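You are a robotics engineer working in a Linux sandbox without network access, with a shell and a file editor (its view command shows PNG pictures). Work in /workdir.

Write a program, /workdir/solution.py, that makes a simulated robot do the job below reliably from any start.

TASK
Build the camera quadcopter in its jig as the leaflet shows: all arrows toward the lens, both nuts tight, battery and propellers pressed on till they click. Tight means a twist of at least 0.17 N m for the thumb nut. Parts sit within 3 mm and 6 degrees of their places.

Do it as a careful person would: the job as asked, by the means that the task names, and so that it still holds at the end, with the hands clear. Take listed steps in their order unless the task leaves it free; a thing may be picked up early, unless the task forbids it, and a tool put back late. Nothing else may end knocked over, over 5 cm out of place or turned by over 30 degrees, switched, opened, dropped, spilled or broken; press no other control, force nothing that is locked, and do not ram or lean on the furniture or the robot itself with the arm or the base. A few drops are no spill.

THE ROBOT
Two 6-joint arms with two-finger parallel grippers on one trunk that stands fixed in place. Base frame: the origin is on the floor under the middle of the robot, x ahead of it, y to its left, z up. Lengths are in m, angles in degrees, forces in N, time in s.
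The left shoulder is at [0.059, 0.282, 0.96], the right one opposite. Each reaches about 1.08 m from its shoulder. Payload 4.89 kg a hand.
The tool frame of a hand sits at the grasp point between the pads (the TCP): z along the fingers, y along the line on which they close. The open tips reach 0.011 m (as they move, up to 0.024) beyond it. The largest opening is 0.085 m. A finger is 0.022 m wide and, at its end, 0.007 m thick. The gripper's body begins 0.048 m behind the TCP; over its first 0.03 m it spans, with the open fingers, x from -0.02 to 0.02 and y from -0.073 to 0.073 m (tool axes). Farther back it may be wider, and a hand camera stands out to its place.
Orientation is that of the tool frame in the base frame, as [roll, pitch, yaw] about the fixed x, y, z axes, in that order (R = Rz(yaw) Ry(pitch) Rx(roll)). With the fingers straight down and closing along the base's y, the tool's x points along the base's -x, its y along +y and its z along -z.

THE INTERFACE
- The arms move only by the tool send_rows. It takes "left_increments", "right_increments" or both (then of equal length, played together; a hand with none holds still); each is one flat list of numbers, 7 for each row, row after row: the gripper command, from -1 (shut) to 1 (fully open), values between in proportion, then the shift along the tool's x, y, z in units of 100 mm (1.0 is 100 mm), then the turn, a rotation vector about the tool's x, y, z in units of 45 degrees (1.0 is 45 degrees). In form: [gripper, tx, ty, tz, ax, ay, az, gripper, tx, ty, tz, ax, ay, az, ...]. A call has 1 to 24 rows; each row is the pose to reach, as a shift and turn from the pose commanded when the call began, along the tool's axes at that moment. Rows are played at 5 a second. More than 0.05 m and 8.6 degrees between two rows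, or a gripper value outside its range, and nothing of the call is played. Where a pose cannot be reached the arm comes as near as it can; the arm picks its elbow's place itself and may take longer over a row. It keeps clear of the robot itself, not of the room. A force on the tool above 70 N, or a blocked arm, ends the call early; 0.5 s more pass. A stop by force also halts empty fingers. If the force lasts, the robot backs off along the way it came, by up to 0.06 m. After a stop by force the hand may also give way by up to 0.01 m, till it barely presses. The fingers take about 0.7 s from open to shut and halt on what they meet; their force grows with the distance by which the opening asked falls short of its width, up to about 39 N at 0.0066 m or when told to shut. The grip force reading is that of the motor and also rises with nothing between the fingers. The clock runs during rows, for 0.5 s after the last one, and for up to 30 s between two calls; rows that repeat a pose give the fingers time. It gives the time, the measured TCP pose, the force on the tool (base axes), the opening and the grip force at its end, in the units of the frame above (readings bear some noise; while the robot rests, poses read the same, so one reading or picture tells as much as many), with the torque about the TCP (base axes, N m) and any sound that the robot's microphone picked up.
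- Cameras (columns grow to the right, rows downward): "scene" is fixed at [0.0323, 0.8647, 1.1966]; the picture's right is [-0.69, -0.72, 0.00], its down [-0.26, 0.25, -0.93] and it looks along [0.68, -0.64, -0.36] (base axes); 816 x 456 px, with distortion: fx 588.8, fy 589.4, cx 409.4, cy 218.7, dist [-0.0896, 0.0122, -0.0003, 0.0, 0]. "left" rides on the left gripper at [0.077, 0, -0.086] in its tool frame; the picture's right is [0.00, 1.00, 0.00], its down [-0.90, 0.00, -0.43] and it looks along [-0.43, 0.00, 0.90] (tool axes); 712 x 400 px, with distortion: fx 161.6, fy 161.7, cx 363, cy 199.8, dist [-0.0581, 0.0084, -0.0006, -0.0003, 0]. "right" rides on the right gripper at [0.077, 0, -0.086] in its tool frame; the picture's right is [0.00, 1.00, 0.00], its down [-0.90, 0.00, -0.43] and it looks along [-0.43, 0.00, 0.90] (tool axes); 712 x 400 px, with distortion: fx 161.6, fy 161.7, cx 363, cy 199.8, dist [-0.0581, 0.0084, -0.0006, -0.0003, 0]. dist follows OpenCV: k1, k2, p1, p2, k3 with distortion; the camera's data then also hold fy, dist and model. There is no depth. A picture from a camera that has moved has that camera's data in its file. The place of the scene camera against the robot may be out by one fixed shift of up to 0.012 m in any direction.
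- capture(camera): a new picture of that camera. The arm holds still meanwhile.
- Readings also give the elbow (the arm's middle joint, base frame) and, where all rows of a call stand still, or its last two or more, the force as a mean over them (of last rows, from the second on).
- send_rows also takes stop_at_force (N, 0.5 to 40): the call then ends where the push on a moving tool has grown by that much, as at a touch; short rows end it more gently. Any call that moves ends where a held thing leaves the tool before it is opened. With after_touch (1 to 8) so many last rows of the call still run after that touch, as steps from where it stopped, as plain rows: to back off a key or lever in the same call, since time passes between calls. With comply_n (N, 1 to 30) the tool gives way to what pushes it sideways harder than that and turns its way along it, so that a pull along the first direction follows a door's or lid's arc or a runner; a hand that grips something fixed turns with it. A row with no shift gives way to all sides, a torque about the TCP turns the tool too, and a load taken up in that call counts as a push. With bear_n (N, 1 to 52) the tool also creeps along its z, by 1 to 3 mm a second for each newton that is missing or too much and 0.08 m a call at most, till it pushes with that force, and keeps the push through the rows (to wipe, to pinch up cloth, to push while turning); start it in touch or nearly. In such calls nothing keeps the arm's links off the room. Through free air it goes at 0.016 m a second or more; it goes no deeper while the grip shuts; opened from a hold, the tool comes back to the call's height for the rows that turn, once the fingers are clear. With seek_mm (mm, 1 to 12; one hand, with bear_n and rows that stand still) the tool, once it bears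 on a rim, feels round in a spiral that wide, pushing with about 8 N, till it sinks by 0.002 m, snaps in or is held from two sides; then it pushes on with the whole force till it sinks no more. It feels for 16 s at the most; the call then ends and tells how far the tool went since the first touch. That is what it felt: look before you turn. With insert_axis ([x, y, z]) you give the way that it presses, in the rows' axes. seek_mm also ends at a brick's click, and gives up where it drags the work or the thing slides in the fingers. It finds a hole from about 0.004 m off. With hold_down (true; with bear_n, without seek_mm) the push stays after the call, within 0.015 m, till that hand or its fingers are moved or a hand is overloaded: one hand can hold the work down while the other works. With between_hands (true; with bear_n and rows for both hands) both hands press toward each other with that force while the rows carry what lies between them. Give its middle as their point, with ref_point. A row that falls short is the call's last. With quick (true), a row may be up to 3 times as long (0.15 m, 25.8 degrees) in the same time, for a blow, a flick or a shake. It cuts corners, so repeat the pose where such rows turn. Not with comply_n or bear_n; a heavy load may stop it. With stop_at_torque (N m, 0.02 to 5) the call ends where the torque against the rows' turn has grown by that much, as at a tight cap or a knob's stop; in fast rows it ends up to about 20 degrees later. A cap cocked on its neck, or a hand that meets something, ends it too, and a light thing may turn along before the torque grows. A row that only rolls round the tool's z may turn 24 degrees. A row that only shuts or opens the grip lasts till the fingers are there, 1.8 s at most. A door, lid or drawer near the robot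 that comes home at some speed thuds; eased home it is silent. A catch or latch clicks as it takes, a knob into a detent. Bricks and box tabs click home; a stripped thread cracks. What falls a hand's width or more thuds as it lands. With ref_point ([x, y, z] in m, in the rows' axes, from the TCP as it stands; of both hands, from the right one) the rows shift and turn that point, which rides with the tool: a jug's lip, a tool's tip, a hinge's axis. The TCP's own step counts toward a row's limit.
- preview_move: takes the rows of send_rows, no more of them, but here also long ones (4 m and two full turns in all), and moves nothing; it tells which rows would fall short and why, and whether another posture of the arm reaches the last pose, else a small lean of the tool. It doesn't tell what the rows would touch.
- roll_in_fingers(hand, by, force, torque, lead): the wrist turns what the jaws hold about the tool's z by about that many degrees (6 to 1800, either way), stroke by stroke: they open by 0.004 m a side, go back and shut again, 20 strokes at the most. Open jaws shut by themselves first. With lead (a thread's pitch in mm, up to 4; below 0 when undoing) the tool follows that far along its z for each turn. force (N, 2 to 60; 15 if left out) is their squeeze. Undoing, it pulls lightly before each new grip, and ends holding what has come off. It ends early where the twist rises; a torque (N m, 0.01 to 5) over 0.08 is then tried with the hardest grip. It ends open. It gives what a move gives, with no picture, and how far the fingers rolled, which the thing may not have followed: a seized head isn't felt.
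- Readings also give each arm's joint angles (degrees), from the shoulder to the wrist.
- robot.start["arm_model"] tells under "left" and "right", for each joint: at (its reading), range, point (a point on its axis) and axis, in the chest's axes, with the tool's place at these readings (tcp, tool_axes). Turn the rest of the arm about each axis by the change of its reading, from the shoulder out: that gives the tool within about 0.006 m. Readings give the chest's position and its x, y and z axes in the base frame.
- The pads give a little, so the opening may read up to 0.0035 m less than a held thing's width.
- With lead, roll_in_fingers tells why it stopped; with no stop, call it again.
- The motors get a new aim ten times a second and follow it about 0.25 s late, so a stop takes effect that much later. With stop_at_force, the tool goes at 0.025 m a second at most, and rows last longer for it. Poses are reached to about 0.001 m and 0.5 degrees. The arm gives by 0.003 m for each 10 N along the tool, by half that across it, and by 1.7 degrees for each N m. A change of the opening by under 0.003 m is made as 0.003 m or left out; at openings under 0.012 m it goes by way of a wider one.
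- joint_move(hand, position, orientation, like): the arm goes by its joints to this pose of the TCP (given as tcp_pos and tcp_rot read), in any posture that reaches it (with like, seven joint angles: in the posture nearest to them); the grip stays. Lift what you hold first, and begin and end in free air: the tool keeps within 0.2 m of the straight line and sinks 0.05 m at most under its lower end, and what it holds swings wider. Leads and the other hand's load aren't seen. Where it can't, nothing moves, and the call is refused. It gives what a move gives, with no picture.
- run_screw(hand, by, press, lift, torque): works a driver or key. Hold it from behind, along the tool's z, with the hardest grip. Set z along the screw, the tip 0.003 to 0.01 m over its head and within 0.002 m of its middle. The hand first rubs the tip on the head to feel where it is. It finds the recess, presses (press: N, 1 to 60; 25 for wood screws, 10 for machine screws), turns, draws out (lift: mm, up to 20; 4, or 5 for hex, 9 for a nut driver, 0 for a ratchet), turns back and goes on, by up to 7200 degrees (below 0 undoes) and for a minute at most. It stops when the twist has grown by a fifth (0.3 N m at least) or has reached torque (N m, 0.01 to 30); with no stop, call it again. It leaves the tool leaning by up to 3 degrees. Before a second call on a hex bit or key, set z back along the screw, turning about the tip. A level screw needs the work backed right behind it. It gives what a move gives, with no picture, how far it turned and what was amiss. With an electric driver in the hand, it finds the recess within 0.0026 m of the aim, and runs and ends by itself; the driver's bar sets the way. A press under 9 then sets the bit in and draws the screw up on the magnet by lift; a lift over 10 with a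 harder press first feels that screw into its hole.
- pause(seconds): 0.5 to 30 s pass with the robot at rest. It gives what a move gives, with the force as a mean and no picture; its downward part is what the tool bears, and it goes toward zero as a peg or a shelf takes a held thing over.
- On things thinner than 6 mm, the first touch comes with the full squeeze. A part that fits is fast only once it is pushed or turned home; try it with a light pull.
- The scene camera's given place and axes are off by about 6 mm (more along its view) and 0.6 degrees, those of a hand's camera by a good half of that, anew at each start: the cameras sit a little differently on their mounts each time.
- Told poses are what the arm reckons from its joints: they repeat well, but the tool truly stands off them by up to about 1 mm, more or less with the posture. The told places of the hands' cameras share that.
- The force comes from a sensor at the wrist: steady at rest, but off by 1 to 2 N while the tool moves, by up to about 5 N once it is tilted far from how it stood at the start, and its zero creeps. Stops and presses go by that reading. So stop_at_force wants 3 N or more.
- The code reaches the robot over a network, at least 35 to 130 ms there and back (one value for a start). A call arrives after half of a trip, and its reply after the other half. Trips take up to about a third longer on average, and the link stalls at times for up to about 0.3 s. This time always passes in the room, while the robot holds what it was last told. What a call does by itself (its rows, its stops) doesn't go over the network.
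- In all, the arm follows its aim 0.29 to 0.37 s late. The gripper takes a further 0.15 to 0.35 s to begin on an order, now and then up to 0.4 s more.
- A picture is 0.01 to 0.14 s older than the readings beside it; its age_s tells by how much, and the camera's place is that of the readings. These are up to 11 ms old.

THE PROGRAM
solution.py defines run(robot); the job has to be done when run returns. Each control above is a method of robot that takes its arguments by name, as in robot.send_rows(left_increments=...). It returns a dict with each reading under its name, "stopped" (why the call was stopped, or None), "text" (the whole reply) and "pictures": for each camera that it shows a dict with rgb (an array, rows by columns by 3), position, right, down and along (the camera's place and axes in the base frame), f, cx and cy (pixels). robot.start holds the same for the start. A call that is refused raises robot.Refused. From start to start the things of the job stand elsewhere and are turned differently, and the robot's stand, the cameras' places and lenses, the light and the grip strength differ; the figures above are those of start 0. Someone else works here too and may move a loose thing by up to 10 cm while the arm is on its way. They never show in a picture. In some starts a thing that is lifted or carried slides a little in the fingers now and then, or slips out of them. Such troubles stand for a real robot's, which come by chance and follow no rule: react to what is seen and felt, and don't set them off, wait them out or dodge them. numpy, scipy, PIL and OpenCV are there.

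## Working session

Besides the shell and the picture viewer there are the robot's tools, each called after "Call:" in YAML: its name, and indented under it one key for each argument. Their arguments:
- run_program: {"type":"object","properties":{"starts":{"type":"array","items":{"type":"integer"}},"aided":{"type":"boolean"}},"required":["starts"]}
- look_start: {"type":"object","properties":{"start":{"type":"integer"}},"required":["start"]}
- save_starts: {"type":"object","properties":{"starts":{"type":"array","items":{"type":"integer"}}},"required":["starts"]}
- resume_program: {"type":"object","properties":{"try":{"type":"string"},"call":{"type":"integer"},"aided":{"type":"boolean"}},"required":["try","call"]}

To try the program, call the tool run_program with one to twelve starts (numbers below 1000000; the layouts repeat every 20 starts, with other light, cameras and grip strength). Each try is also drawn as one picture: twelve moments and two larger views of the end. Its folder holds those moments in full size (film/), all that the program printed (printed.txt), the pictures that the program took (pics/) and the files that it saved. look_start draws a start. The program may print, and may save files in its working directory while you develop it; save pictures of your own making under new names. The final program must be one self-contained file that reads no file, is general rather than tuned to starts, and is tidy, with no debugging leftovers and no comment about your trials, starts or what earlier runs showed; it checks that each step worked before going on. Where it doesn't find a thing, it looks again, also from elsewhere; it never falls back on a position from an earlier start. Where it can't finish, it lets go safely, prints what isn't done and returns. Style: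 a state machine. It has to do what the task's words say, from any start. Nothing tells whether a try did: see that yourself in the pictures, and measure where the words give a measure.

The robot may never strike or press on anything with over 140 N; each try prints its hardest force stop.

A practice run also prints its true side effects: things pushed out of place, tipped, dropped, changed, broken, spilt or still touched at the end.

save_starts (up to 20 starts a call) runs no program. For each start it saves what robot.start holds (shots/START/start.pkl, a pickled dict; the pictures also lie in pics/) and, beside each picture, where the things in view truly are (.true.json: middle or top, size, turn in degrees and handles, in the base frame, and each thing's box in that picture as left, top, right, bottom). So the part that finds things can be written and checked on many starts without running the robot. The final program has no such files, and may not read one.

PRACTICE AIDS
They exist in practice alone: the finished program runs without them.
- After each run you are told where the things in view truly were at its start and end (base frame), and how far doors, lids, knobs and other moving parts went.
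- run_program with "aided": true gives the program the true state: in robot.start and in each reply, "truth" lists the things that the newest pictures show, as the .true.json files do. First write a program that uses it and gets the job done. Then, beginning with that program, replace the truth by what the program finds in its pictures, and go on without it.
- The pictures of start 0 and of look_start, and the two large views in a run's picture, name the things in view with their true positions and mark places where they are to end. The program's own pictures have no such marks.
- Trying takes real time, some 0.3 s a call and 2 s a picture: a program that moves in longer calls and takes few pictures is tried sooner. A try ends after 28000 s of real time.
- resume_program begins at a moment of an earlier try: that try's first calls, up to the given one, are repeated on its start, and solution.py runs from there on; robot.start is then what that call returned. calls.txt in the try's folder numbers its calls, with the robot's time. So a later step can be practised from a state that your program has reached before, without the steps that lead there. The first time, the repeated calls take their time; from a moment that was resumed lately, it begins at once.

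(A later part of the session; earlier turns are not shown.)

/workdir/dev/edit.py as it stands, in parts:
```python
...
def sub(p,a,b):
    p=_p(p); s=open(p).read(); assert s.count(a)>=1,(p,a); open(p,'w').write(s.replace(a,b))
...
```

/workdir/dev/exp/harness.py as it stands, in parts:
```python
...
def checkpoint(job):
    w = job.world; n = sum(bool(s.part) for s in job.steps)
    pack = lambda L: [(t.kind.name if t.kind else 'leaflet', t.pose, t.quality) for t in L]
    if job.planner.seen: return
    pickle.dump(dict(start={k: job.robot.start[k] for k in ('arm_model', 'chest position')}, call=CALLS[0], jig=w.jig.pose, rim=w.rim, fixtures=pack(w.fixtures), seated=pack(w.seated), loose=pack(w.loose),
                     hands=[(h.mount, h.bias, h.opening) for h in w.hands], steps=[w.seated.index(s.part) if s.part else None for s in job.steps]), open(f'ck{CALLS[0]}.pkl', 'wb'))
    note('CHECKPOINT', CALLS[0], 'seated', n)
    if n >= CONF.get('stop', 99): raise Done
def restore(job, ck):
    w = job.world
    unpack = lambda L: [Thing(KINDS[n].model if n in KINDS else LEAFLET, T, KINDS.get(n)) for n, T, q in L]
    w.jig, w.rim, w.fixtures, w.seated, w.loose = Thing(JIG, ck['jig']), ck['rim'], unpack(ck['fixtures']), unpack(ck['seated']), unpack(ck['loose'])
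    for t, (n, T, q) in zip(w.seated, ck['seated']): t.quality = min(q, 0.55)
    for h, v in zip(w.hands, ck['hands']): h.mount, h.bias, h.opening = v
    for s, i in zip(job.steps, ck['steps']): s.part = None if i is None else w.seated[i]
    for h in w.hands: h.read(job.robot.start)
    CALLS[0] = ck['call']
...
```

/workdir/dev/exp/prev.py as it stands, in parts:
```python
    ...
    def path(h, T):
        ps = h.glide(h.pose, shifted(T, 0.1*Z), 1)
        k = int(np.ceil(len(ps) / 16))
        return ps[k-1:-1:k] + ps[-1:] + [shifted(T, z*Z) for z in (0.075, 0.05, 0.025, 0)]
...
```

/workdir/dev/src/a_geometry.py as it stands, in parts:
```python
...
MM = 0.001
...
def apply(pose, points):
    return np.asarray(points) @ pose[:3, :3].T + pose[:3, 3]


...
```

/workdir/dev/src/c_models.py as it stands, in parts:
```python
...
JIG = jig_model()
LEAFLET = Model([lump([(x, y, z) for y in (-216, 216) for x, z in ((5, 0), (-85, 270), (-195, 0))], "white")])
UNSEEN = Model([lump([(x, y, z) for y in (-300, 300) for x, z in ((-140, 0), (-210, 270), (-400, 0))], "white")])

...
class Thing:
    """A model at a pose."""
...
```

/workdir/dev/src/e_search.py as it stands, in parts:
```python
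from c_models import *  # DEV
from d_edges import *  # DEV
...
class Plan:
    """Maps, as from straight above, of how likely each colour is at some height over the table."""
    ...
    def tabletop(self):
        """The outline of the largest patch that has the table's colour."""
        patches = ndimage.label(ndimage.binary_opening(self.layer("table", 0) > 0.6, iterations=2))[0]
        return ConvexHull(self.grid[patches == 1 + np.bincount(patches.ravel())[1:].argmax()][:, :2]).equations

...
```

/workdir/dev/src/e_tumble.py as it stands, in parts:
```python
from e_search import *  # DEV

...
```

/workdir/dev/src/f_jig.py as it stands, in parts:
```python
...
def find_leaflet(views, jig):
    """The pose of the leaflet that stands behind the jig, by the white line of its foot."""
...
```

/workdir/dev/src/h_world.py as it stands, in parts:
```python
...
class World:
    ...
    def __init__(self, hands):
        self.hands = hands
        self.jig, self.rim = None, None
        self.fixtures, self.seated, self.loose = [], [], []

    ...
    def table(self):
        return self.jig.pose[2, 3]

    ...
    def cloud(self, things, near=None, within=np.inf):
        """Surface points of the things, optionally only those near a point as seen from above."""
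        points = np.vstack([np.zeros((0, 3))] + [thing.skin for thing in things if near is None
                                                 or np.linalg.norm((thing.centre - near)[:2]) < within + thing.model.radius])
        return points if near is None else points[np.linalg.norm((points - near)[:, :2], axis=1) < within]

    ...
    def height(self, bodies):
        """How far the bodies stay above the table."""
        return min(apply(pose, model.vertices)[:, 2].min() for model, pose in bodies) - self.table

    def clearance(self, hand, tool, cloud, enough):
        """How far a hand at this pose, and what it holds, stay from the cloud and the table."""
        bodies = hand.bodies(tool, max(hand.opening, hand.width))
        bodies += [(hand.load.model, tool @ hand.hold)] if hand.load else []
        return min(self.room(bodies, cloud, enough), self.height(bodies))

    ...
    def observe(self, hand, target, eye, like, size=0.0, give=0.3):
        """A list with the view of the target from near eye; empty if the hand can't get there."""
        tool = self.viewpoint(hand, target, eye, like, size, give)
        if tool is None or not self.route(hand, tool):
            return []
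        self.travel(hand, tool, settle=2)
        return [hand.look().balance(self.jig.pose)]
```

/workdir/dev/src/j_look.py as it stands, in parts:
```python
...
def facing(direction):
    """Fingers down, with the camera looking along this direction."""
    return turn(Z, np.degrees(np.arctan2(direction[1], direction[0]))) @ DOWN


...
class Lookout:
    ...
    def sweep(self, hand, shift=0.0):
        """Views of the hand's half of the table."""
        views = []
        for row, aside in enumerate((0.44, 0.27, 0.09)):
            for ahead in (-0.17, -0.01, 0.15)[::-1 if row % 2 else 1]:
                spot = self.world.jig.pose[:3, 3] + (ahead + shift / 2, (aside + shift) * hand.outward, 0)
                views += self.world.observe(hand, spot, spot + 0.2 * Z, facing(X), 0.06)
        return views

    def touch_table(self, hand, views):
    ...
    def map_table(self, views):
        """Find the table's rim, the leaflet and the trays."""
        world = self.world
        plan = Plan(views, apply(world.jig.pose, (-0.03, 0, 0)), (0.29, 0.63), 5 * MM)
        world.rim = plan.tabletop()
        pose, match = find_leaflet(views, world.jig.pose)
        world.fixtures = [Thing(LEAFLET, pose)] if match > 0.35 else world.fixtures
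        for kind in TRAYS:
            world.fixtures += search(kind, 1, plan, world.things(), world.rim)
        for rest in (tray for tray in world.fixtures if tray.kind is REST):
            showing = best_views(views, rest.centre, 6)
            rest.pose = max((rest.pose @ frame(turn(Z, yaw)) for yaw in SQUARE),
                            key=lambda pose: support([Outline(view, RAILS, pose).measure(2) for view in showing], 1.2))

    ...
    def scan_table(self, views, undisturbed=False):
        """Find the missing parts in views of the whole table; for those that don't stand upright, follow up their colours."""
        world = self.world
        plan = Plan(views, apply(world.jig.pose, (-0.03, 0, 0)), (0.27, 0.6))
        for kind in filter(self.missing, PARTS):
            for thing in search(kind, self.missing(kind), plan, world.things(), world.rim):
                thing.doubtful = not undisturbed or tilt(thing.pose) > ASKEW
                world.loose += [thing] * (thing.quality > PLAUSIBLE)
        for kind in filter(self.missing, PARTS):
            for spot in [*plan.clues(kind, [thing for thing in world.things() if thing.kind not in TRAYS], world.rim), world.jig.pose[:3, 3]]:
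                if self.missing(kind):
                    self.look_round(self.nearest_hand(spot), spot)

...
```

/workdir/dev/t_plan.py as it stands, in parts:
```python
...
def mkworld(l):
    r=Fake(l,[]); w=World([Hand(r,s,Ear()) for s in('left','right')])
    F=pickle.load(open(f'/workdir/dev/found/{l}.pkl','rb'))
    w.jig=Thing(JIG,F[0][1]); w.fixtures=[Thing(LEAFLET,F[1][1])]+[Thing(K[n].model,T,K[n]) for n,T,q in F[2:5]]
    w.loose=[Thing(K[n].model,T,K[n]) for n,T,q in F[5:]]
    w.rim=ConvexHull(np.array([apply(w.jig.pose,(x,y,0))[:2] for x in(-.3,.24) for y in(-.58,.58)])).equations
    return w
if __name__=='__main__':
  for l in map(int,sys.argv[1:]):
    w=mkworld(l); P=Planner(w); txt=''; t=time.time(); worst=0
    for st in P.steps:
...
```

View /tmp/a.png

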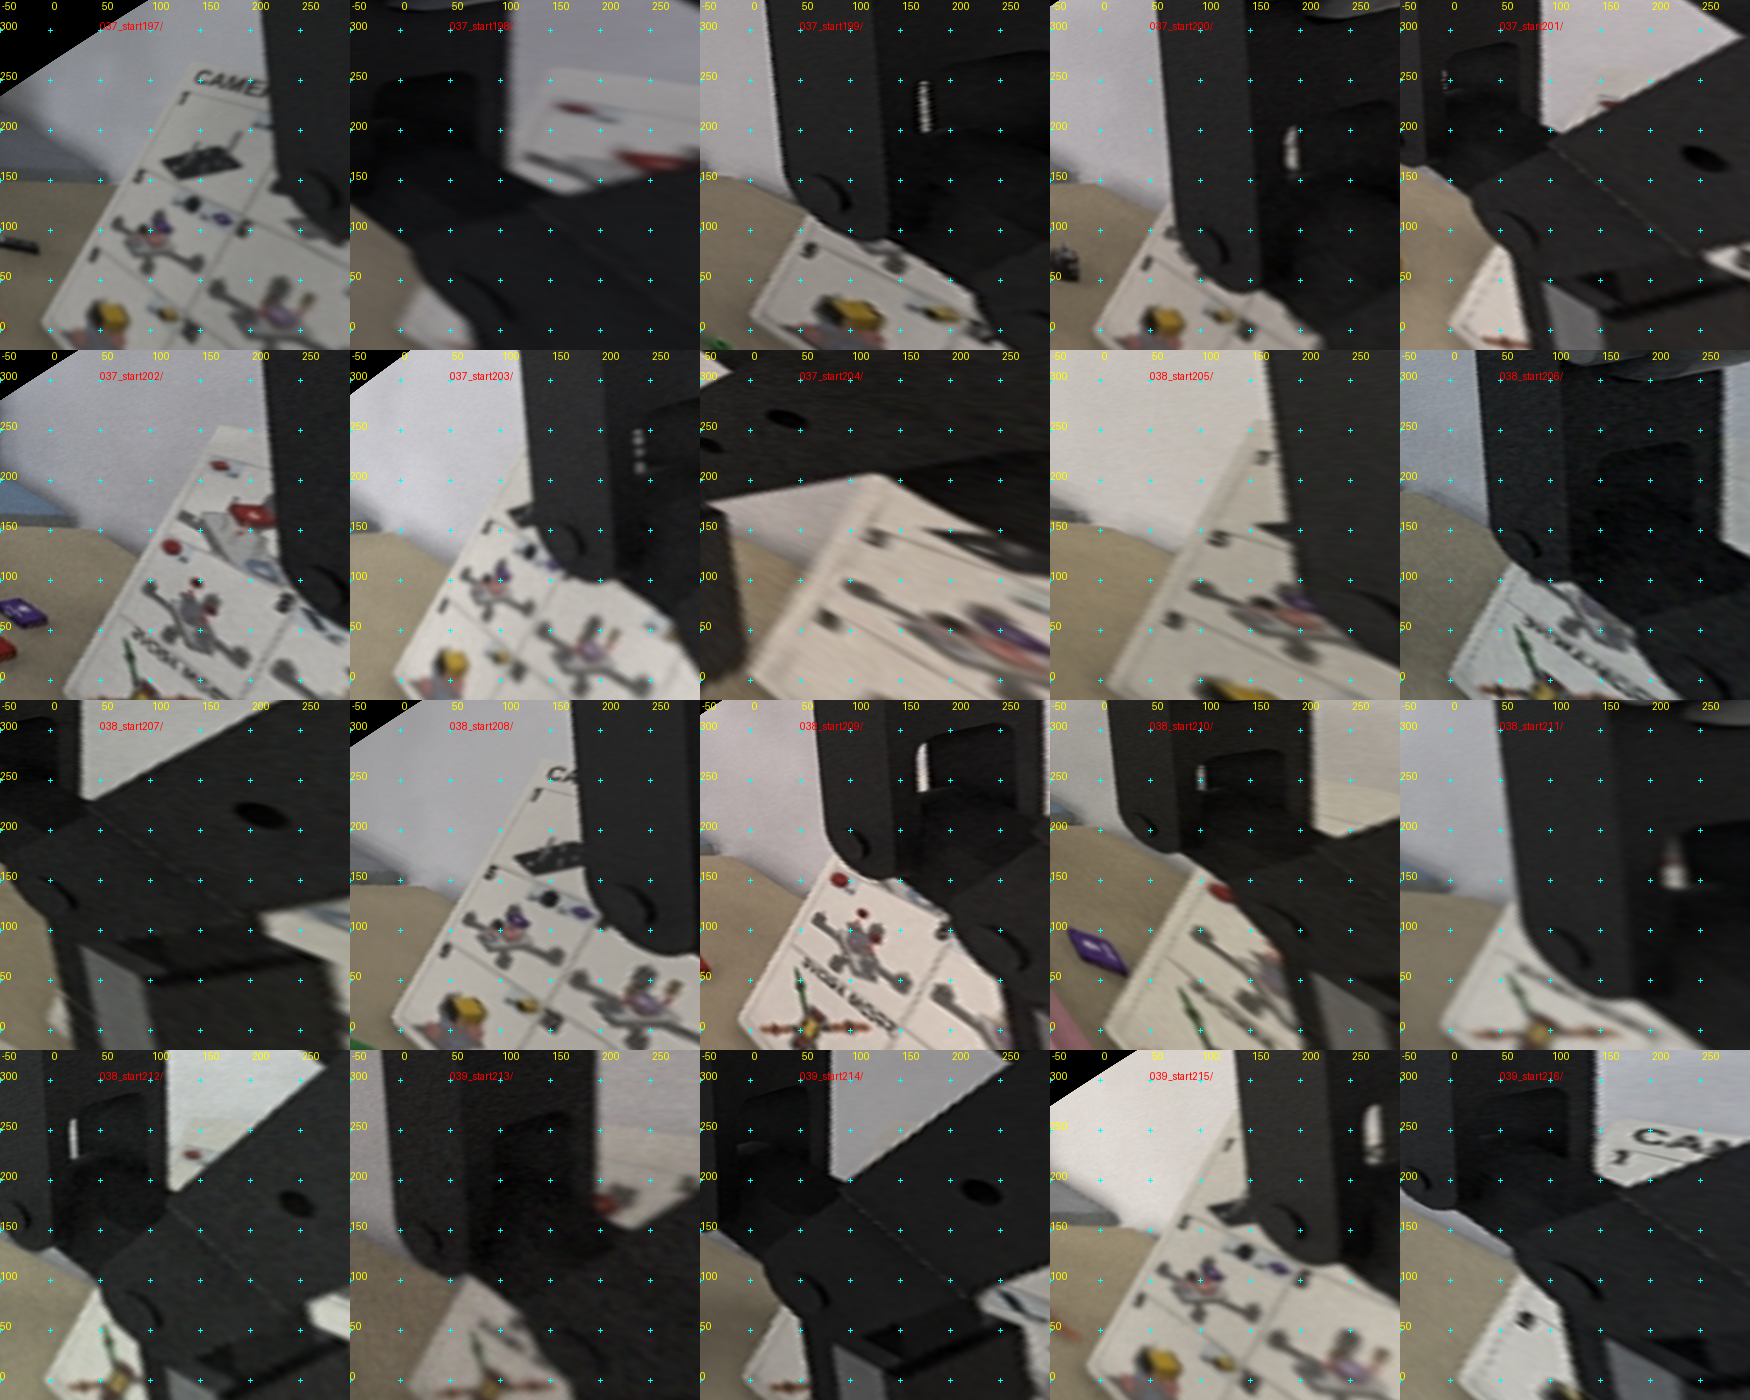

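View /tmp/b.png

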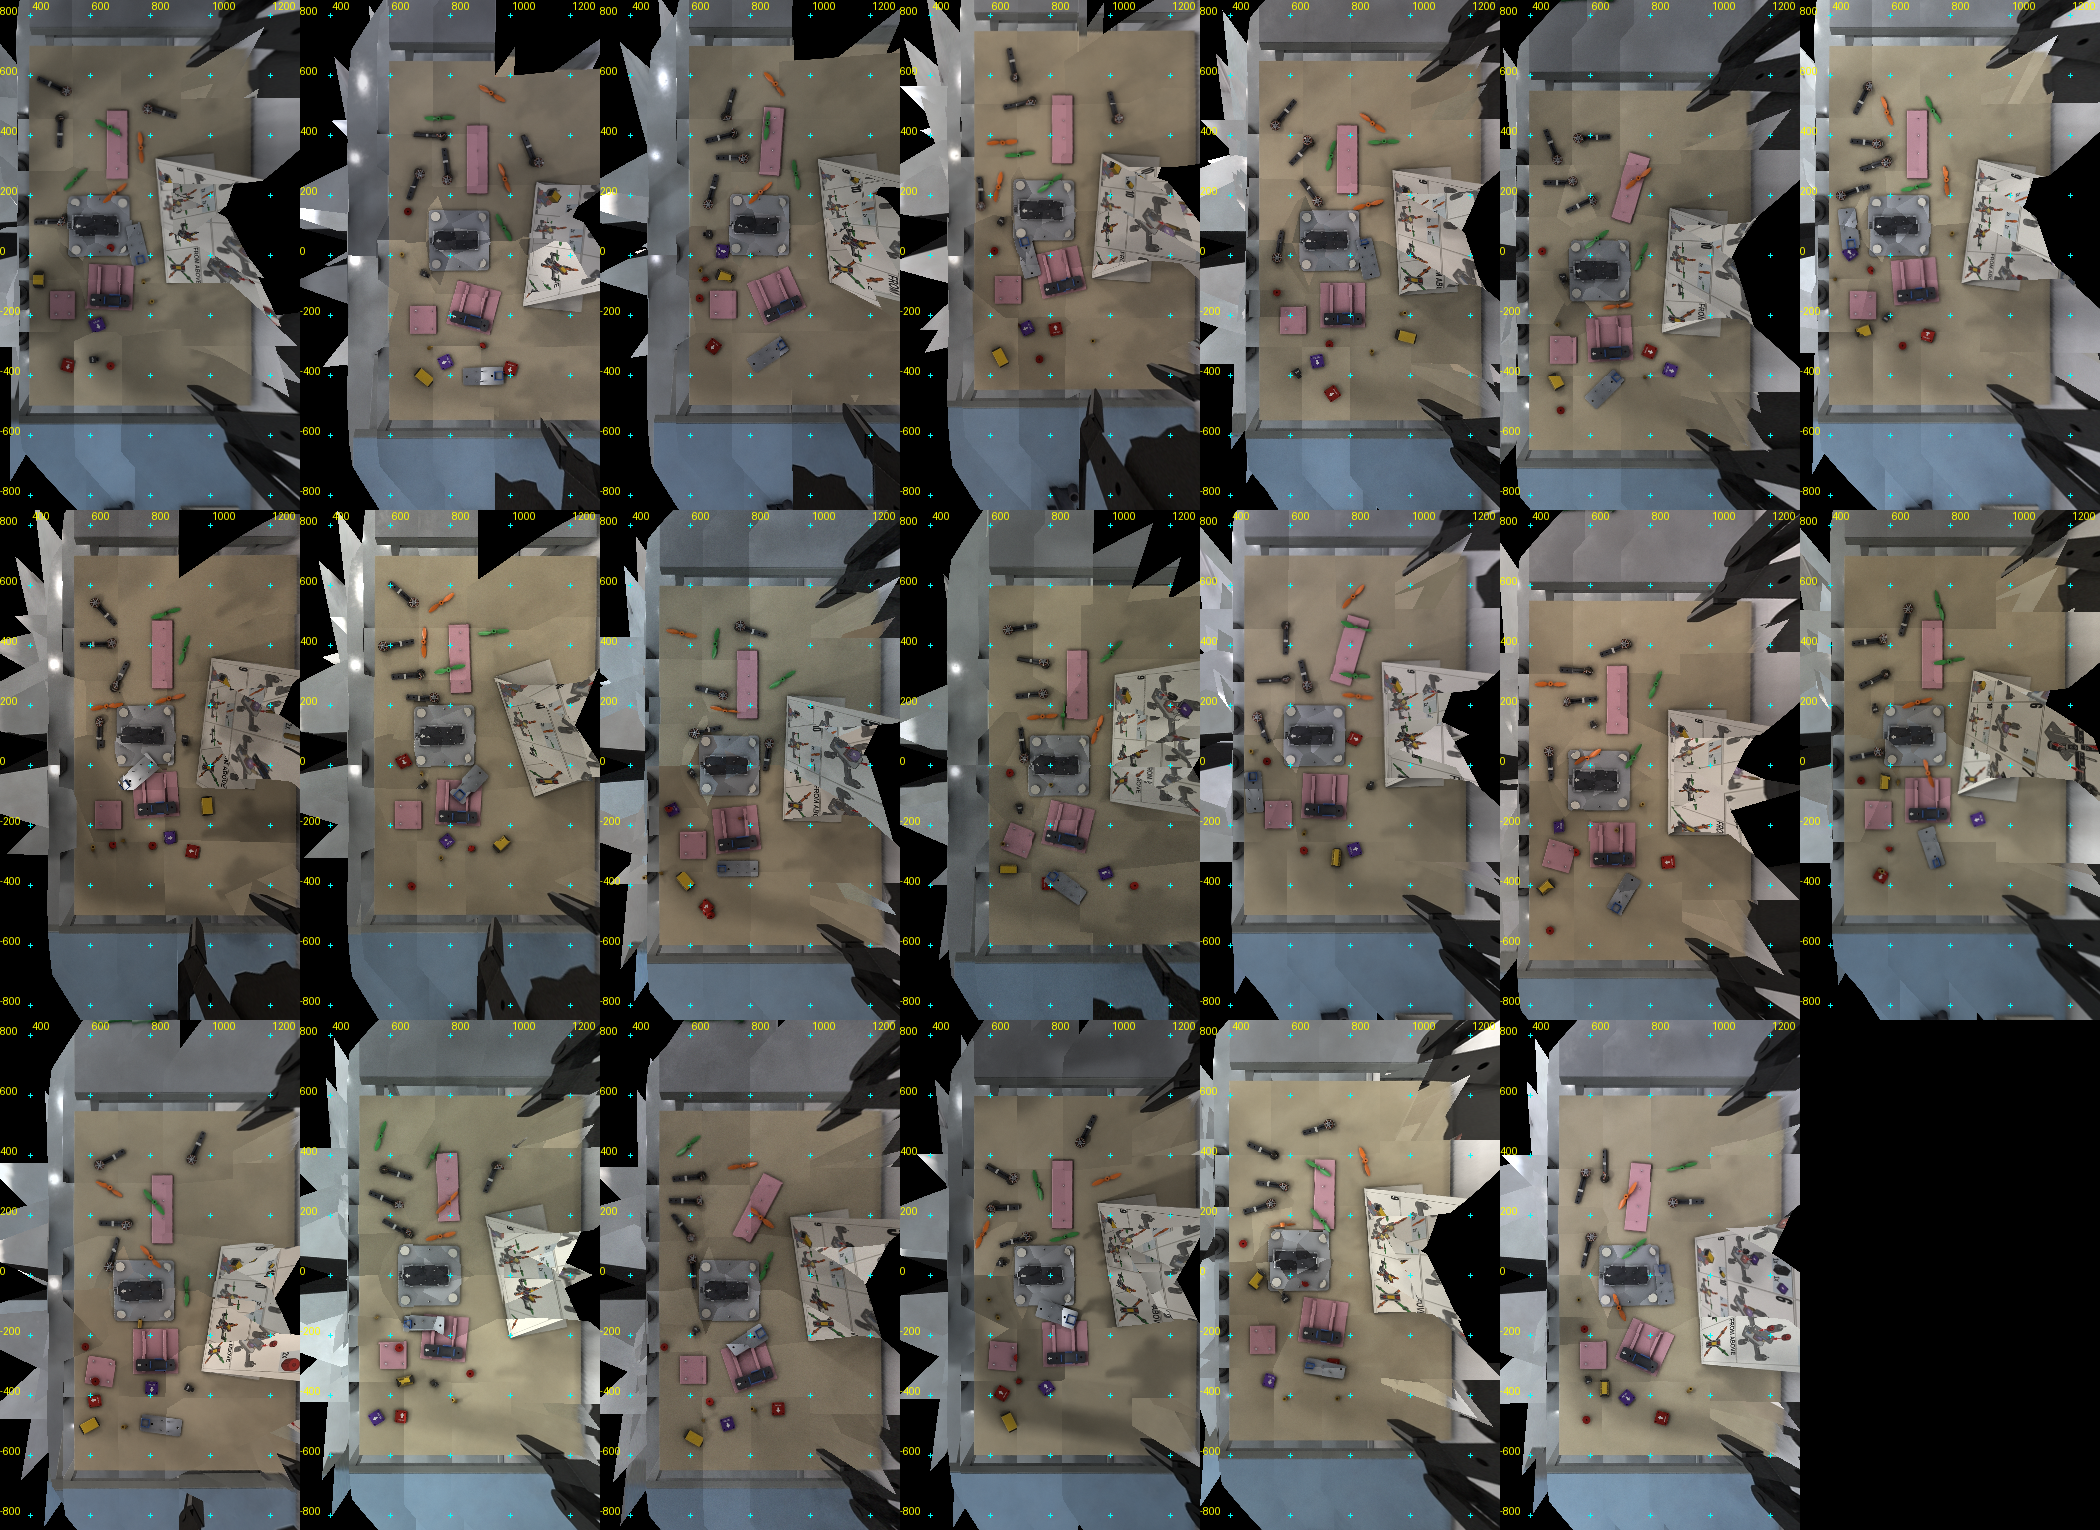

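```bash
cd /workdir; sed -n 1,135p dev/src/d_edges.py; cat dev/t_survey.py; grep -n "height(" dev/src/*.py
```

```text
from c_hand_shape import *  # DEV


# ---------------------------------------------------------------- pictures, and edges in them

# Neighbouring edge points err together: all those of a fit count as this many measurements.
INDEPENDENT = 20

# A smoothed picture is kept in whole numbers, this many to a level of the camera's.
SHADES = 256

# For each colour, the mix of red, green and blue that falls on leaving a patch of it.
FADES = {"dark": (-1, -1, -1), "hole": (-1, -1, -1), "white": (1, 1, 1), "green": (-1.5, 2, -0.7),
         "orange": (1.5, -0.9, -1), "red": (1.2, -1.5, -0.4), "purple": (0.3, -1.5, 1.2), "blue": (-1.6, 0, 1.2),
         "yellow": (0.9, 0.5, -1.9), "pink": (1.2, -1.6, 0.6), "grey": (-1, 0, 1.2)}

# Each colour against the table top's, in logarithms: lightness and its spread; red less green, yellow less blue,
# and their spread along and across the line from the table's colour.
TINTS = {"table": (-0.1, 0.25, 0, 0, 0.045, 0.045), "grey": (-0.05, 0.25, -0.11, -0.22, 0.05, 0.04),
         "dark": (-1.2, 0.35, -0.07, -0.15, 0.11, 0.09), "white": (0.4, 0.15, -0.09, -0.15, 0.05, 0.05),
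         "pink": (-0.1, 0.3, 0.2, -0.1, 0.05, 0.05), "blue": (-0.7, 0.4, -0.45, -0.8, 0.2, 0.1),
         "purple": (-0.8, 0.4, 0.25, -0.7, 0.22, 0.11), "red": (-1.0, 0.4, 1.05, 0.53, 0.33, 0.14),
         "orange": (-0.5, 0.4, 0.5, 0.8, 0.25, 0.1), "yellow": (-0.4, 0.4, 0.12, 0.75, 0.25, 0.08),
         "green": (-0.6, 0.45, -0.7, 0.09, 0.22, 0.11)}
TINT_AXES = np.array([(1 / 3, 1 / 3, 1 / 3), (1, -1, 0), (0.5, 0.5, -1)])
TINT_LOW, TINT_STEP, TINT_SHAPE = np.array([-1.6, -1.0, -1.2]), np.array([0.1, 0.025, 0.025]), (24, 100, 100)


def tint_table():
    """For each colour, its chance at each cell of the space of tints."""
    light, red, yellow = (np.indices(TINT_SHAPE).reshape(3, -1).T * TINT_STEP + TINT_LOW).T
    likelihoods = np.empty((len(TINTS), len(light)), np.float32)
    for row, (level, spread, a, b, along, across) in zip(likelihoods, TINTS.values()):
        cos, sin = unit([a + 1e-9, b])
        distance = (((light - level) / spread) ** 2 + (((red - a) * cos + (yellow - b) * sin) / along) ** 2
                    + (((yellow - b) * cos - (red - a) * sin) / across) ** 2)
        row[:] = (1 + distance / 8) ** -6
    likelihoods /= likelihoods.sum(0) + 0.003
    chances = dict(zip(TINTS, likelihoods))
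    grey, dark, white = chances["grey"], chances["dark"], chances["white"]
    return dict(chances, grey=grey + 0.8 * white, dark=dark + 0.25 * grey, white=white + 0.3 * grey,
                yellow=chances["yellow"] + 0.7 * chances["orange"], laden=chances["pink"] + 0.7 * (dark + chances["blue"]),
                hole=1 / (1 + np.exp(4 * (light + 0.8))).astype(np.float32),
                metal=1 - chances["table"] - chances["pink"] - chances["green"])


CHANCES = tint_table()


class View:
    """One picture of a hand's camera, with the camera's pose and lens."""

    def __init__(self, picture, tool, mount):
        self.rgb = picture["rgb"]  # DEV
        self.smooth = cv2.GaussianBlur(np.asarray(picture["rgb"], np.uint16) * SHADES, (0, 0), 0.6)
        self.tool = tool
        self.focal = np.array([picture["f"], picture.get("fy", picture["f"])])
        self.middle = np.array([picture["cx"], picture["cy"]])
        self.lens = np.asarray(picture.get("dist", np.zeros(5)), float)
        self.size = np.array(self.smooth.shape[1::-1])
        self.screens, self.tints = [], None
        self.remount(mount)

    def remount(self, mount):
        self.mount, self.pose = mount, self.tool @ CAMERA @ mount
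        self.eye = self.pose[:3, 3]

    def aboard(self):
        """The same view, in the frame of the tool that took it."""
        view = copy.copy(self)
        view.tool, view.screens = np.eye(4), [(model, inverse(self.tool) @ pose) for model, pose in self.screens[:1]]
        view.remount(self.mount)
        return view

    def project(self, points):
        """Pixels of points in the base frame; far outside the picture for those behind the camera."""
        local = (points - self.eye) @ self.pose[:3, :3]
        depth = np.maximum(local[..., 2], 1e-4)
        x, y = np.clip(local[..., 0] / depth, -4, 4), np.clip(local[..., 1] / depth, -4, 4)
        k1, k2, p1, p2, k3 = self.lens
        r2 = x * x + y * y
        swell = 1 + r2 * (k1 + r2 * (k2 + r2 * k3))
        return np.stack([x * swell + 2 * p1 * x * y + p2 * (r2 + 2 * x * x),
                         y * swell + 2 * p2 * x * y + p1 * (r2 + 2 * y * y)], -1) * self.focal + self.middle

    def rays(self, pixels):
        matrix = np.array([[self.focal[0], 0, self.middle[0]], [0, self.focal[1], self.middle[1]], [0, 0, 1]])
        flat = cv2.undistortPointsIter(np.asarray(pixels, float).reshape(-1, 1, 2), matrix, self.lens,
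                                       None, None, (cv2.TERM_CRITERIA_COUNT, 20, 0))[:, 0]
        return unit(np.c_[flat, np.ones(len(flat))]) @ self.pose[:3, :3].T

    def balance(self, jig):
        """Tell each pixel's tint from the colour of the table round the jig."""
        spots = np.array([(x, y, 0) for x in np.arange(-0.15, 0.22, 0.015) for y in np.arange(-0.55, 0.55, 0.015)])
        spots = apply(jig, spots[np.abs(spots).max(1) > 0.11])
        spots = spots[self.open(self.project(spots))]
        nearest = spots[np.argsort(np.linalg.norm(spots - self.eye, axis=1))[:700]]
        tints = cv2.transform(cv2.log(self.smooth.astype(np.float32) / SHADES + 6), TINT_AXES)
        samples = sample(tints, self.project(nearest)[None])[0] if len(nearest) > 50 else tints[20:200:9, ::9].reshape(-1, 3)
        alike = np.linalg.norm(samples[:, None, 1:] - samples[::5, 1:], axis=2) < 0.035
        tints -= np.median(samples[alike[:, (alike.sum(0) * np.exp(6 * samples[::5, 2].clip(max=0.2))).argmax()]], axis=0)
        cells = np.clip(np.rint((tints - TINT_LOW) / TINT_STEP), 0, np.array(TINT_SHAPE) - 1).astype(np.int32)
        self.tints = (cells[..., 0] * TINT_SHAPE[1] + cells[..., 1]) * TINT_SHAPE[2] + cells[..., 2]
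        return self

    def tint_at(self, pixels):
        column, row = np.moveaxis(np.clip(np.rint(pixels), 0, self.size - 1).astype(int), -1, 0)
        return self.tints[row, column]

    def open(self, pixels):
        """Which pixels lie in the part of the picture that the fingers never cover."""
        return self.inside(pixels) & (pixels[..., 1] < self.middle[1] + 0.07 * self.focal[1])

    def inside(self, pixels, margin=0):
        return ((pixels >= margin) & (pixels <= self.size - 1 - margin)).all(-1)

    def hidden(self, points, screens=()):
        """Which points lie behind the hand itself or behind one of the (model, pose) screens."""
        offsets = points - self.eye
        distance = np.linalg.norm(offsets, axis=1)
        rays = offsets / distance[:, None]
        covered = np.zeros(len(points), bool)
        for model, pose in [*self.screens, *screens]:
            to_centre = apply(pose, model.centre) - self.eye
            rows = np.flatnonzero(to_centre @ to_centre - (rays @ to_centre) ** 2 < model.radius ** 2)
            if len(rows):
                depth = model.cast(apply(inverse(pose), self.eye), rays[rows] @ pose[:3, :3])[0]
                covered[rows] |= depth < distance[rows] - 0.7 * MM
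        return covered


def sample(image, pixels):
    """Bilinear samples of an image at an array (rows by columns by 2) of pixels."""
    return cv2.remap(image, pixels.astype(np.float32), None, cv2.INTER_LINEAR, borderMode=cv2.BORDER_REPLICATE)

"""replay the survey of a run: t_survey.py RUN [n pictures]"""
import sys,resource; sys.path[:0]=['/workdir/dev']
from common import *
from j_look import *
from fake import Fake
cv2.setNumThreads(1)
def replay(run,n=None,verbose=True):
    d=glob.glob(f'/workdir/runs/{run}*/')[0]; R=pickle.load(open(d+'log.pkl','rb'))
    ck=pickle.load(open(min(glob.glob(d+'ck*.pkl'),key=lambda f:int(f.split('ck')[-1][:-4])),'rb')); J=ck['jig']
    R=[c for c in R[2:n or 30] if c['tag'][0]=='survey']; V=[]
    for c in R:
        mount,bias,_=ck['hands'][c['side']=='right']; c['tool']=shifted(c['tool'],bias); v=mkview(c,mount).balance(J); v.c=v.rgb=None; V.append(v)
    del R
    w=World([Hand(Fake(0,[]),x,Ear()) for x in('left','right')]); L=Lookout(w,Planner(w)); w.jig=Thing(JIG,J); w.fixtures=[Thing(UNSEEN,J)]
    def lr(hand,spot): print('  look_round',(spot*1000).round(),[k.name for k in PARTS if L.missing(k)],flush=True)
    L.look_round=lr; L.map_table(V); L.scan_table(V,True)
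    return V,w,ck
if __name__=='__main__':
    for run in sys.argv[1:]:
        t=time.time(); V,w,ck=replay(run)
        err=[min([np.linalg.norm(apply(T,t.model.centre)-t.centre) for n,T,q in ck['loose'] if n==t.kind.name]) for t in w.loose]
        print(run,len(V),len(w.loose),'maxerr %.1f'%(max(err)/MM),'minq %.2f'%min(t.quality for t in w.loose),'%.0fs'%(time.time()-t),flush=True); del V,w
dev/src/h_world.py:41:    def height(self, bodies):
dev/src/h_world.py:49:        return min(self.room(bodies, cloud, enough), self.height(bodies))
dev/src/i_plan.py:190:            if world.height(shut) < 0.2 * MM:
dev/src/i_plan.py:202:                if room > 0.4 * MM and cost < best and world.height(bodies) > 0:
```

```bash
cd /workdir; sed -n 60,221p dev/src/b_solids.py
```

```text
        return np.vstack([self.rims, rows])


def spaced(outline, step):
    """Evenly spaced points along a closed outline, with the direction at each."""
    sides = np.roll(outline, -1, 0) - outline
    ends = np.cumsum(np.linalg.norm(sides, axis=1))
    count = max(12, int(ends[-1] / step))
    along = (np.arange(count) + 0.5) / count * ends[-1]
    index = np.searchsorted(ends, along)
    direction = unit(sides[index])
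    return outline[index] + sides[index] - direction * (ends[index] - along)[:, None], direction


def prism(outline, low, high, colour, side_colour=None, edges="tbw", bevel=0.0, place=None, step=1.5):
    """An anticlockwise outline drawn up along z (mm). edges: t(op rim), b(ottom rim), w(all)."""
    outline, low, high = np.asarray(outline, float) * MM, low * MM, high * MM
    place = np.eye(4) if place is None else place
    coarse = cv2.approxPolyDP((outline / MM).astype(np.float32), 0.12, True)[:, 0].astype(float) * MM
    corners = np.array([[x, y, z] for x, y in coarse for z in (low, high)])
    solid = Solid(apply(place, corners), colour, side_colour, place[:3, 2], bevel * MM)
    points, direction = spaced(outline, step * MM)
    for letter, level, up in (("t", high, 1), ("b", low, -1)):
        if letter in edges:
            rows = np.zeros((len(points), 4, 3))
            rows[:, 0, :2], rows[:, 0, 2], rows[:, 1, :2] = points, level, direction
            rows[:, 2, :2], rows[:, 3, 2] = direction[:, ::-1] * [1, -1], up
            rows = rows @ place[:3, :3].T
            rows[:, 0] += place[:3, 3]
            solid.rims = np.vstack([solid.rims, rows.reshape(-1, 12)])
    if "w" in edges:
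        solid.wall = outline, low, high, place
    return solid


def circle(x, y, radius):
    angles = np.linspace(0, 2 * np.pi, 48, endpoint=False)
    return np.c_[x + radius * np.cos(angles), y + radius * np.sin(angles)]


def oblong(x0, x1, y0, y1, corner=0.0):
    (x0, x1), (y0, y1) = sorted((x0, x1)), sorted((y0, y1))
    centres = [(x1 - corner, y1 - corner), (x0 + corner, y1 - corner),
               (x0 + corner, y0 + corner), (x1 - corner, y0 + corner)]
    sweep = np.linspace(0, np.pi / 2, 6 if corner else 1)
    return np.array([[x + corner * np.cos(a), y + corner * np.sin(a)]
                     for i, (x, y) in enumerate(centres) for a in sweep + i * np.pi / 2])


def mark(outline, level, colour, facing=1, edges=True, place=None):
    """Something flat on a face: print, or the mouth of a hole."""
    low, high = sorted((level, level + 0.03 * facing))
    solid = prism(outline, low, high, colour, edges="tb"[facing < 0] if edges else "", place=place, step=0.9)
    solid.is_mark = True
    return solid


def arrow(tail, neck, tip, stem, head, level):
    return [mark(oblong(tail, neck + 0.3, -stem, stem), level, "white"),
            mark([(neck, -head), (tip, 0), (neck, head)], level, "white")]


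def lump(points, colour):
    return Solid(np.asarray(points, float) * MM, colour)


class Model:
    """A rigid thing, made of convex solids."""

    def __init__(self, solids):
        self.solids = solids
        self.bulk = [s for s in solids if not s.is_mark]
        self.vertices = np.vstack([s.vertices for s in self.bulk])
        self.centres = np.array([s.centre for s in solids])
        self.radii = np.array([s.radius for s in solids])
        self.centre = (self.vertices.min(0) + self.vertices.max(0)) / 2
        self.radius = np.linalg.norm(self.vertices - self.centre, axis=1).max()
        self.core = np.vstack([s.centre + share * (s.vertices[::1 + len(s.vertices) // 9] - s.centre)
                               for s in self.bulk for share in (0.25, 0.65)])
        self.two_tone = np.array([s.is_mark or s.colour != s.side_colour for s in solids])
        self.palette = np.array([[s.colour, s.side_colour, s.colour] for s in solids] + [[""] * 3])

    def cast(self, eye, rays):
        """For unit rays in the model's frame: distance, solid (-1: none) and kind of face met first."""
        depth = np.full(len(rays), np.inf)
        which, face = np.full(len(rays), -1), np.zeros(len(rays), int)
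        offsets = self.centres - eye
        close = (offsets ** 2).sum(1) - (rays @ offsets.T) ** 2 < self.radii ** 2
        for i in np.flatnonzero(close.any(0)):
            rows = np.flatnonzero(close[:, i])
            distance, kind = self.solids[i].hit(eye, rays[rows])
            nearer = distance < depth[rows]
            rows = rows[nearer]
            depth[rows], which[rows], face[rows] = distance[nearer], i, kind[nearer]
        return depth, which, face

    def colours(self, which, face):
        return self.palette[which, face + 1]

    def edges(self, eye):
        """All edge rows as seen from the eye, and the solid that each belongs to."""
        rows = [s.edges(eye) for s in self.solids]
        return np.vstack(rows), np.repeat(np.arange(len(rows)), [len(r) for r in rows])

    def gap(self, points):
        """A lower bound of each point's distance from the model, its thin pins aside."""
        return np.min([s.gap(points) for s in self.bulk if not s.is_pin], axis=0)

    def nearest(self, points, enough):
        """The least gap between the model and any of the points, counted up to enough."""
        least = enough
        for solid in self.bulk if len(points) else ():
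            close = points[((points > solid.low - max(least, 0)) & (points < solid.high + max(least, 0))).all(1)]
            least = min(least, solid.gap(close).min(initial=least))
        return least

    def skin(self):
        """Points all over the model's surface."""
        step = max(2 * MM, self.radius / 45)
        points = []
        for solid in self.bulk:
            for a, b, c in solid.vertices[ConvexHull(solid.vertices).simplices]:
                count = int(np.linalg.norm([b - a, c - b, a - c], axis=1).max() / step * 1.5) + 1
                i, j = np.triu_indices(count + 1)
                points.append(a + np.outer(i, b - a) / count + np.outer(count - j, c - a) / count)
        points = np.vstack(points)
        return points[np.unique(np.round(points / step), axis=0, return_index=True)[1]]

    def patches(self):
        """For each colour that the model shows, some points of its surface that have it."""
        chance, points, colours = np.random.default_rng(0), [], []
        for eye in self.centre + unit(chance.normal(size=(40, 3))):
            rays = unit(chance.uniform(self.vertices.min(0), self.vertices.max(0), (400, 3)) - eye)
            depth, which, face = self.cast(eye, rays)
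            points.append(eye + rays[which >= 0] * depth[which >= 0, None])
            colours.append(self.colours(which, face)[which >= 0])
        points, colours = np.vstack(points), np.concatenate(colours)
        counts = {colour: np.sum(colours == colour) ** 0.7 for colour in sorted(set(colours) - {"metal", "hole"})}
        return {colour: chance.choice(points[colours == colour], 1 + int(90 * count / sum(counts.values())))
                for colour, count in counts.items()}

    def facets(self):
        """The hull's facets, each as its normal over its distance from the centre of mass, and the one it topples to."""
        middle = np.average([s.centre for s in self.bulk], 0, [ConvexHull(s.vertices).volume for s in self.bulk])
        planes = ConvexHull(self.vertices - middle).equations
        poles = planes[:, :3] / -planes[:, 3:]
        onto = (poles @ poles.T).argmax(1)
        for _ in range(6):
            onto = onto[onto]
        return poles, poles[onto], middle

    def settled(self, downs):
        """For directions that point down as the model is let go on a table: those that do once it has come to rest."""
        poles, ends, _ = self.facets
        return unit(ends[(downs @ poles.T).argmax(-1)])

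    def stature(self, downs):
        """How high the centre of mass stands over a table with these directions pointing down."""
        return (downs @ (self.vertices - self.facets[2]).T).max(-1)
```

```bash
cd /workdir; cp -r dev/src dev/src_bak_1715; cat > /tmp/e.py <<'E'
import sys; sys.path[:0]=['/workdir/dev']
from edit import *
sub('c_models','for x, z in ((5, 0), (-85, 270), (-195, 0))]','for x, z in ((5, 0), (-115, 272), (-175, 272), (-200, 0))]')
sub('c_models','for x, z in ((-140, 0), (-210, 270), (-400, 0))]','for x, z in ((-140, 0), (-210, 272), (-440, 272), (-440, 0))]')
sub('h_world','''        self.jig, self.rim = None, None
''','''        self.jig, self.rim, self.wall = None, None, np.inf
''')
sub('h_world','''    def height(self, bodies):
        """How far the bodies stay above the table."""
        return min(apply(pose, model.vertices)[:, 2].min() for model, pose in bodies) - self.table
''','''    def leeway(self, bodies):
        """How far the bodies stay above the table, and short of the wall behind it."""
        corners = np.vstack([apply(pose, model.vertices) for model, pose in bodies])
        return min(corners[:, 2].min() - self.table, self.wall - corners[:, 0].max())
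''')
sub('h_world','self.height(bodies))','self.leeway(bodies))')
sub('h_world','stay from the cloud and the table."""','stay from the cloud, the table and the wall."""')
sub('i_plan','world.height(shut)','world.leeway(shut)')
sub('i_plan','world.height(bodies)','world.leeway(bodies)')
sub('e_search','''        """The outline of the largest patch that has the table's colour."""''','''        """The hull of the largest patch that has the table's colour."""''')
sub('e_search','argmax()][:, :2]).equations','argmax()][:, :2])')
sub('j_look','''        """Views of the hand's half of the table."""
        views = []
        for row, aside in enumerate((0.44, 0.27, 0.09)):
            for ahead in (-0.17, -0.01, 0.15)[::-1 if row % 2 else 1]:
                spot = self.world.jig.pose[:3, 3] + (ahead + shift / 2, (aside + shift) * hand.outward, 0)
                views += self.world.observe(hand, spot, spot + 0.2 * Z, facing(X), 0.06)
        return views
''','''        """Views of the hand's half of the table: one past the leaflet to its far edge, the others from above."""
        spots = [self.world.jig.pose[:3, 3] + (ahead + shift / 2, (aside + shift) * hand.outward, 0)
                 for row, aside in enumerate((0.44, 0.27, 0.09)) for ahead in (0.15, -0.01, -0.17)[::-1 if row % 2 else 1]]
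        views = self.world.observe(hand, spots[0] + 0.3 * X, spots[0] + 0.22 * Z, facing(X))
        for spot in spots:
            views += self.world.observe(hand, spot, spot + 0.2 * Z, facing(X), 0.06)
        return views
''')
sub('j_look','''        """Find the table's rim, the leaflet and the trays."""
        world = self.world
        plan = Plan(views, apply(world.jig.pose, (-0.03, 0, 0)), (0.29, 0.63), 5 * MM)
        world.rim = plan.tabletop()
        pose, match = find_leaflet(views, world.jig.pose)
        world.fixtures = [Thing(LEAFLET, pose)] if match > 0.35 else world.fixtures
''','''        """Find the table's rim, the leaflet, the wall and the trays."""
        world = self.world
        plan = Plan(views, apply(world.jig.pose, (-0.12, 0, 0)), (0.38, 0.63), 5 * MM)
        tabletop = plan.tabletop()
        pose, match = find_leaflet(views, world.jig.pose)
        world.fixtures = [Thing(LEAFLET, pose)] if match > 0.35 else world.fixtures
        world.rim, world.wall = tabletop.equations, max(tabletop.max_bound[0], world.cloud(world.fixtures)[:, 0].max())
''')
sub('j_look','plan = Plan(views, apply(world.jig.pose, (-0.03, 0, 0)), (0.27, 0.6))','plan = Plan(views, apply(world.jig.pose, (-0.09, 0, 0)), (0.33, 0.6))')
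E
cat dev/edit.py; python /tmp/e.py; sed -i "s/jig=w.jig.pose, rim=w.rim,/jig=w.jig.pose, rim=w.rim, wall=w.wall,/; s/^    for t, (n, T, q) in zip(w.seated, ck\['seated'\]): t.quality/    w.wall = ck.get('wall', ck['jig'][0, 3] + 0.49)\n&/" dev/exp/harness.py; sed -i "s/^    P=Planner(w)$/    P=Planner(w); w.wall=ck.get('wall',ck['jig'][0,3]+.49)/" dev/t_fuzz.py; sed -i "s/^    return w$/    w.wall=w.jig.pose[0,3]+.49\n    return w/" dev/t_plan.py; grep -n wall dev/exp/harness.py dev/t_*.py
grep -n "" runs/041_start226/log.txt | sed -n '/call=19[0-9]/,$p' | cut -c1-220 | grep -v "remeasure\|grounded" | head -70; ls runs/041_start226/*.pkl
```

```text
def _p(p): return p if p.startswith('/') else '/workdir/dev/src/'+p
def sub(p,a,b):
    p=_p(p); s=open(p).read(); assert s.count(a)>=1,(p,a); open(p,'w').write(s.replace(a,b))
def between(p,a,b,new):
    p=_p(p); s=open(p).read(); i=s.index(a); j=s.index(b,i+1) if b else len(s); open(p,'w').write(s[:i]+new+s[j:])
dev/exp/harness.py:22:    pickle.dump(dict(start={k: job.robot.start[k] for k in ('arm_model', 'chest position')}, call=CALLS[0], jig=w.jig.pose, rim=w.rim, wall=w.wall, fixtures=pack(w.fixtures), seated=pack(w.seated), loose=pack(w.loose),
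dev/exp/harness.py:30:    w.wall = ck.get('wall', ck['jig'][0, 3] + 0.49)
dev/t_fuzz.py:8:    P=Planner(w); w.wall=ck.get('wall',ck['jig'][0,3]+.49)
dev/t_plan.py:13:    w.wall=w.jig.pose[0,3]+.49
133:== choose t=291 call=193 cpu=41
134:choose clamp plate fit right 0.96 0 [ 0.76 -0.34  0.75] [0.73 0.   0.79] tilts [0. 0. 0. 0.]
135:== take t=291 call=193 cpu=41
136:down [ 0.2  -0.28  0.06 -0.1  -0.    0.12] [ 0.4 -0.1  0. ]
137:shut 56.0 56.2 [ 0.3 -0.2  0.2] 35.2
138:hold [-0.01  0.2  -0.03 -0.01  0.01  0.21] sight [ 0.    0.28 -1.34 -0.02 -0.17  0.09] 0.72
139:== aim t=299 call=198 cpu=41
140:   > 199 send_rows {'quick': False} stopped in row 6 (right hand): the held thing left the tool; the commanded pose is now the measured one
141:SETBACK the clamp plate slipped out of the fingers
142:== recover t=301 call=199 cpu=41
143:   > 200 pause {'seconds': 1} 
144:== choose t=311 call=209 cpu=42
145:CHECKPOINT 209 seated 4
146:== examine t=311 call=209 cpu=42
147:rummage clamp plate [(2.75, 0.7, 4168, 28), (2.75, 0.7, 4168, 28), (2.75, 0.7, 4166, 28), (2.74, 0.7, 4164, 28)]
148:examined clamp plate [ 754.58 -303.73  763.93] 27.91 0.7 5
149:== choose t=320 call=219 cpu=49
150:CHECKPOINT 219 seated 4
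151:== search t=320 call=219 cpu=63
178:found [('top', 0.66), ('bat', 0.69), ('spe', 0.68), ('fli', 0.7), ('gre', 0.77), ('gre', 0.71), ('ora', 0.79), ('ora', 0.79), ('thu', 0.7), ('thu', 0.69), ('spa', 0.8), ('spa', 0.75), ('fli', 0.58), ('cla', 0.7)]
179:== choose t=380 call=257 cpu=67
180:CHECKPOINT 257 seated 4
181:== search t=380 call=257 cpu=70
210:found [('top', 0.64), ('bat', 0.61), ('spe', 0.73), ('fli', 0.73), ('gre', 0.78), ('gre', 0.68), ('ora', 0.78), ('ora', 0.78), ('thu', 0.74), ('thu', 0.73), ('spa', 0.86), ('spa', 0.76), ('fli', 0.57), ('cla', 0.63)]
211:== choose t=422 call=295 cpu=73
212:CHECKPOINT 295 seated 4
213:== search t=422 call=295 cpu=76
214:lag [ 0.43 -1.78 -0.94] [ 0.01  0.28 -0.04] [ 0.5  0.  -0.5]
215:lag [ 0.03 -1.48 -1.14] [ 0.07  0.07 -0.04] [ 0.3  0.2 -0.3]
216:lag [ 0.4  1.5 -1.1] [-0.01  0.14  0.04] [ 0.1  0.4 -0.4]
245:found [('top', 0.59), ('bat', 0.68), ('spe', 0.73), ('fli', 0.68), ('gre', 0.73), ('gre', 0.7), ('ora', 0.81), ('ora', 0.8), ('thu', 0.7), ('thu', 0.71), ('spa', 0.87), ('spa', 0.75), ('fli', 0.63), ('cla', 0.65)]
246:== choose t=466 call=336 cpu=80
247:CHECKPOINT 336 seated 4
248:choose clamp plate fit right 3.9 0 [ 0.75 -0.3   0.76] [0.73 0.   0.79] tilts [24.  0. 24.  0.]
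249:== audit t=466 call=336 cpu=80
250:seat [-0.05  0.03  0.12 -0.    0.   -0.42] 0.6
251:verify [ 0.27  0.15 -0.15  0.14 -0.25 -0.24] 0.4 [0.4  0.42]
252:seat [ 0.12  0.29  0.04 -0.   -0.   -0.39] 0.57
253:verify [ 0.22 -0.07 -0.02 -0.04 -0.08  0.2 ] 0.45 [0.45 0.46]
254:seat [-0.05  0.18  0.09 -0.    0.   -0.14] 0.6
255:verify [ 0.   -0.15 -0.02 -0.05 -0.02 -0.38] 0.42 [0.42 0.43]
256:seat [ 0.02 -0.02  0.17 -0.   -0.   -0.38] 0.58
257:verify [-0.29 -0.   -0.    0.04 -0.02  0.52] 0.46 [0.46 0.47]
258:== choose t=483 call=352 cpu=81
259:CHECKPOINT 352 seated 4
260:choose clamp plate fit right 3.9 0 [ 0.75 -0.3   0.76] [0.73 0.   0.79] tilts [24.  0. 24.  0.]
261:== inspect t=483 call=352 cpu=81
266:== choose t=490 call=358 cpu=82
267:== search t=490 call=358 cpu=85
268:lag [0.1 0.1 1.9] [0.27 0.3  0.04] [ 0.2  0.3 -0.2]
269:lag [-0.2 -0.2  2. ] [0.21 0.08 0.04] [ 0.3  0.3 -0.3]
298:found [('top', 0.61), ('bat', 0.66), ('spe', 0.73), ('fli', 0.72), ('gre', 0.74), ('gre', 0.71), ('ora', 0.8), ('ora', 0.82), ('thu', 0.76), ('thu', 0.62), ('spa', 0.86), ('spa', 0.77), ('fli', 0.6), ('cla', 0.67)]
299:== choose t=533 call=398 cpu=88
300:CHECKPOINT 398 seated 4
301:choose clamp plate fit right 3.81 0 [ 0.75 -0.3   0.77] [0.73 0.   0.79] tilts [25.  0. 25.  0.]
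302:== inspect t=533 call=398 cpu=89
307:== choose t=542 call=404 cpu=89
308:== search t=542 call=404 cpu=92
309:== finish t=542 call=404 cpu=92
310:lag [-0.47  1.52  1.36] [-0.    0.   -0.34] [ 0.   0.1 -1. ]
311:lag [-0.57  1.52  1.26] [-0.07 -0.07 -0.34] [ 0.4  0.3 -0.7]
runs/041_start226/ck107.pkl
runs/041_start226/ck130.pkl
runs/041_start226/ck151.pkl
runs/041_start226/ck172.pkl
runs/041_start226/ck189.pkl
runs/041_start226/ck209.pkl
runs/041_start226/ck219.pkl
runs/041_start226/ck257.pkl
runs/041_start226/ck295.pkl
runs/041_start226/ck336.pkl
runs/041_start226/ck352.pkl
runs/041_start226/ck398.pkl
runs/041_start226/ck75.pkl
runs/041_start226/ck85.pkl
runs/041_start226/log.pkl
runs/041_start226/shown.pklTraceback (most recent call last):
  File "/tmp/e.py", line 3, in <module>
    sub('c_models','for x, z in ((5, 0), (-85, 270), (-195, 0))]','for x, z in ((5, 0), (-115, 272), (-175, 272), (-200, 0))]')
    ~~~^^^^^^^^^^^^^^^^^^^^^^^^^^^^^^^^^^^^^^^^^^^^^^^^^^^^^^^^^^^^^^^^^^^^^^^^^^^^^^^^^^^^^^^^^^^^^^^^^^^^^^^^^^^^^^^^^^^^^^^^
  File "/workdir/dev/edit.py", line 3, in sub
    p=_p(p); s=open(p).read(); assert s.count(a)>=1,(p,a); open(p,'w').write(s.replace(a,b))
               ~~~~^^^
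FileNotFoundError: [Errno 2] No such file or directory: '/workdir/dev/src/c_models'
```

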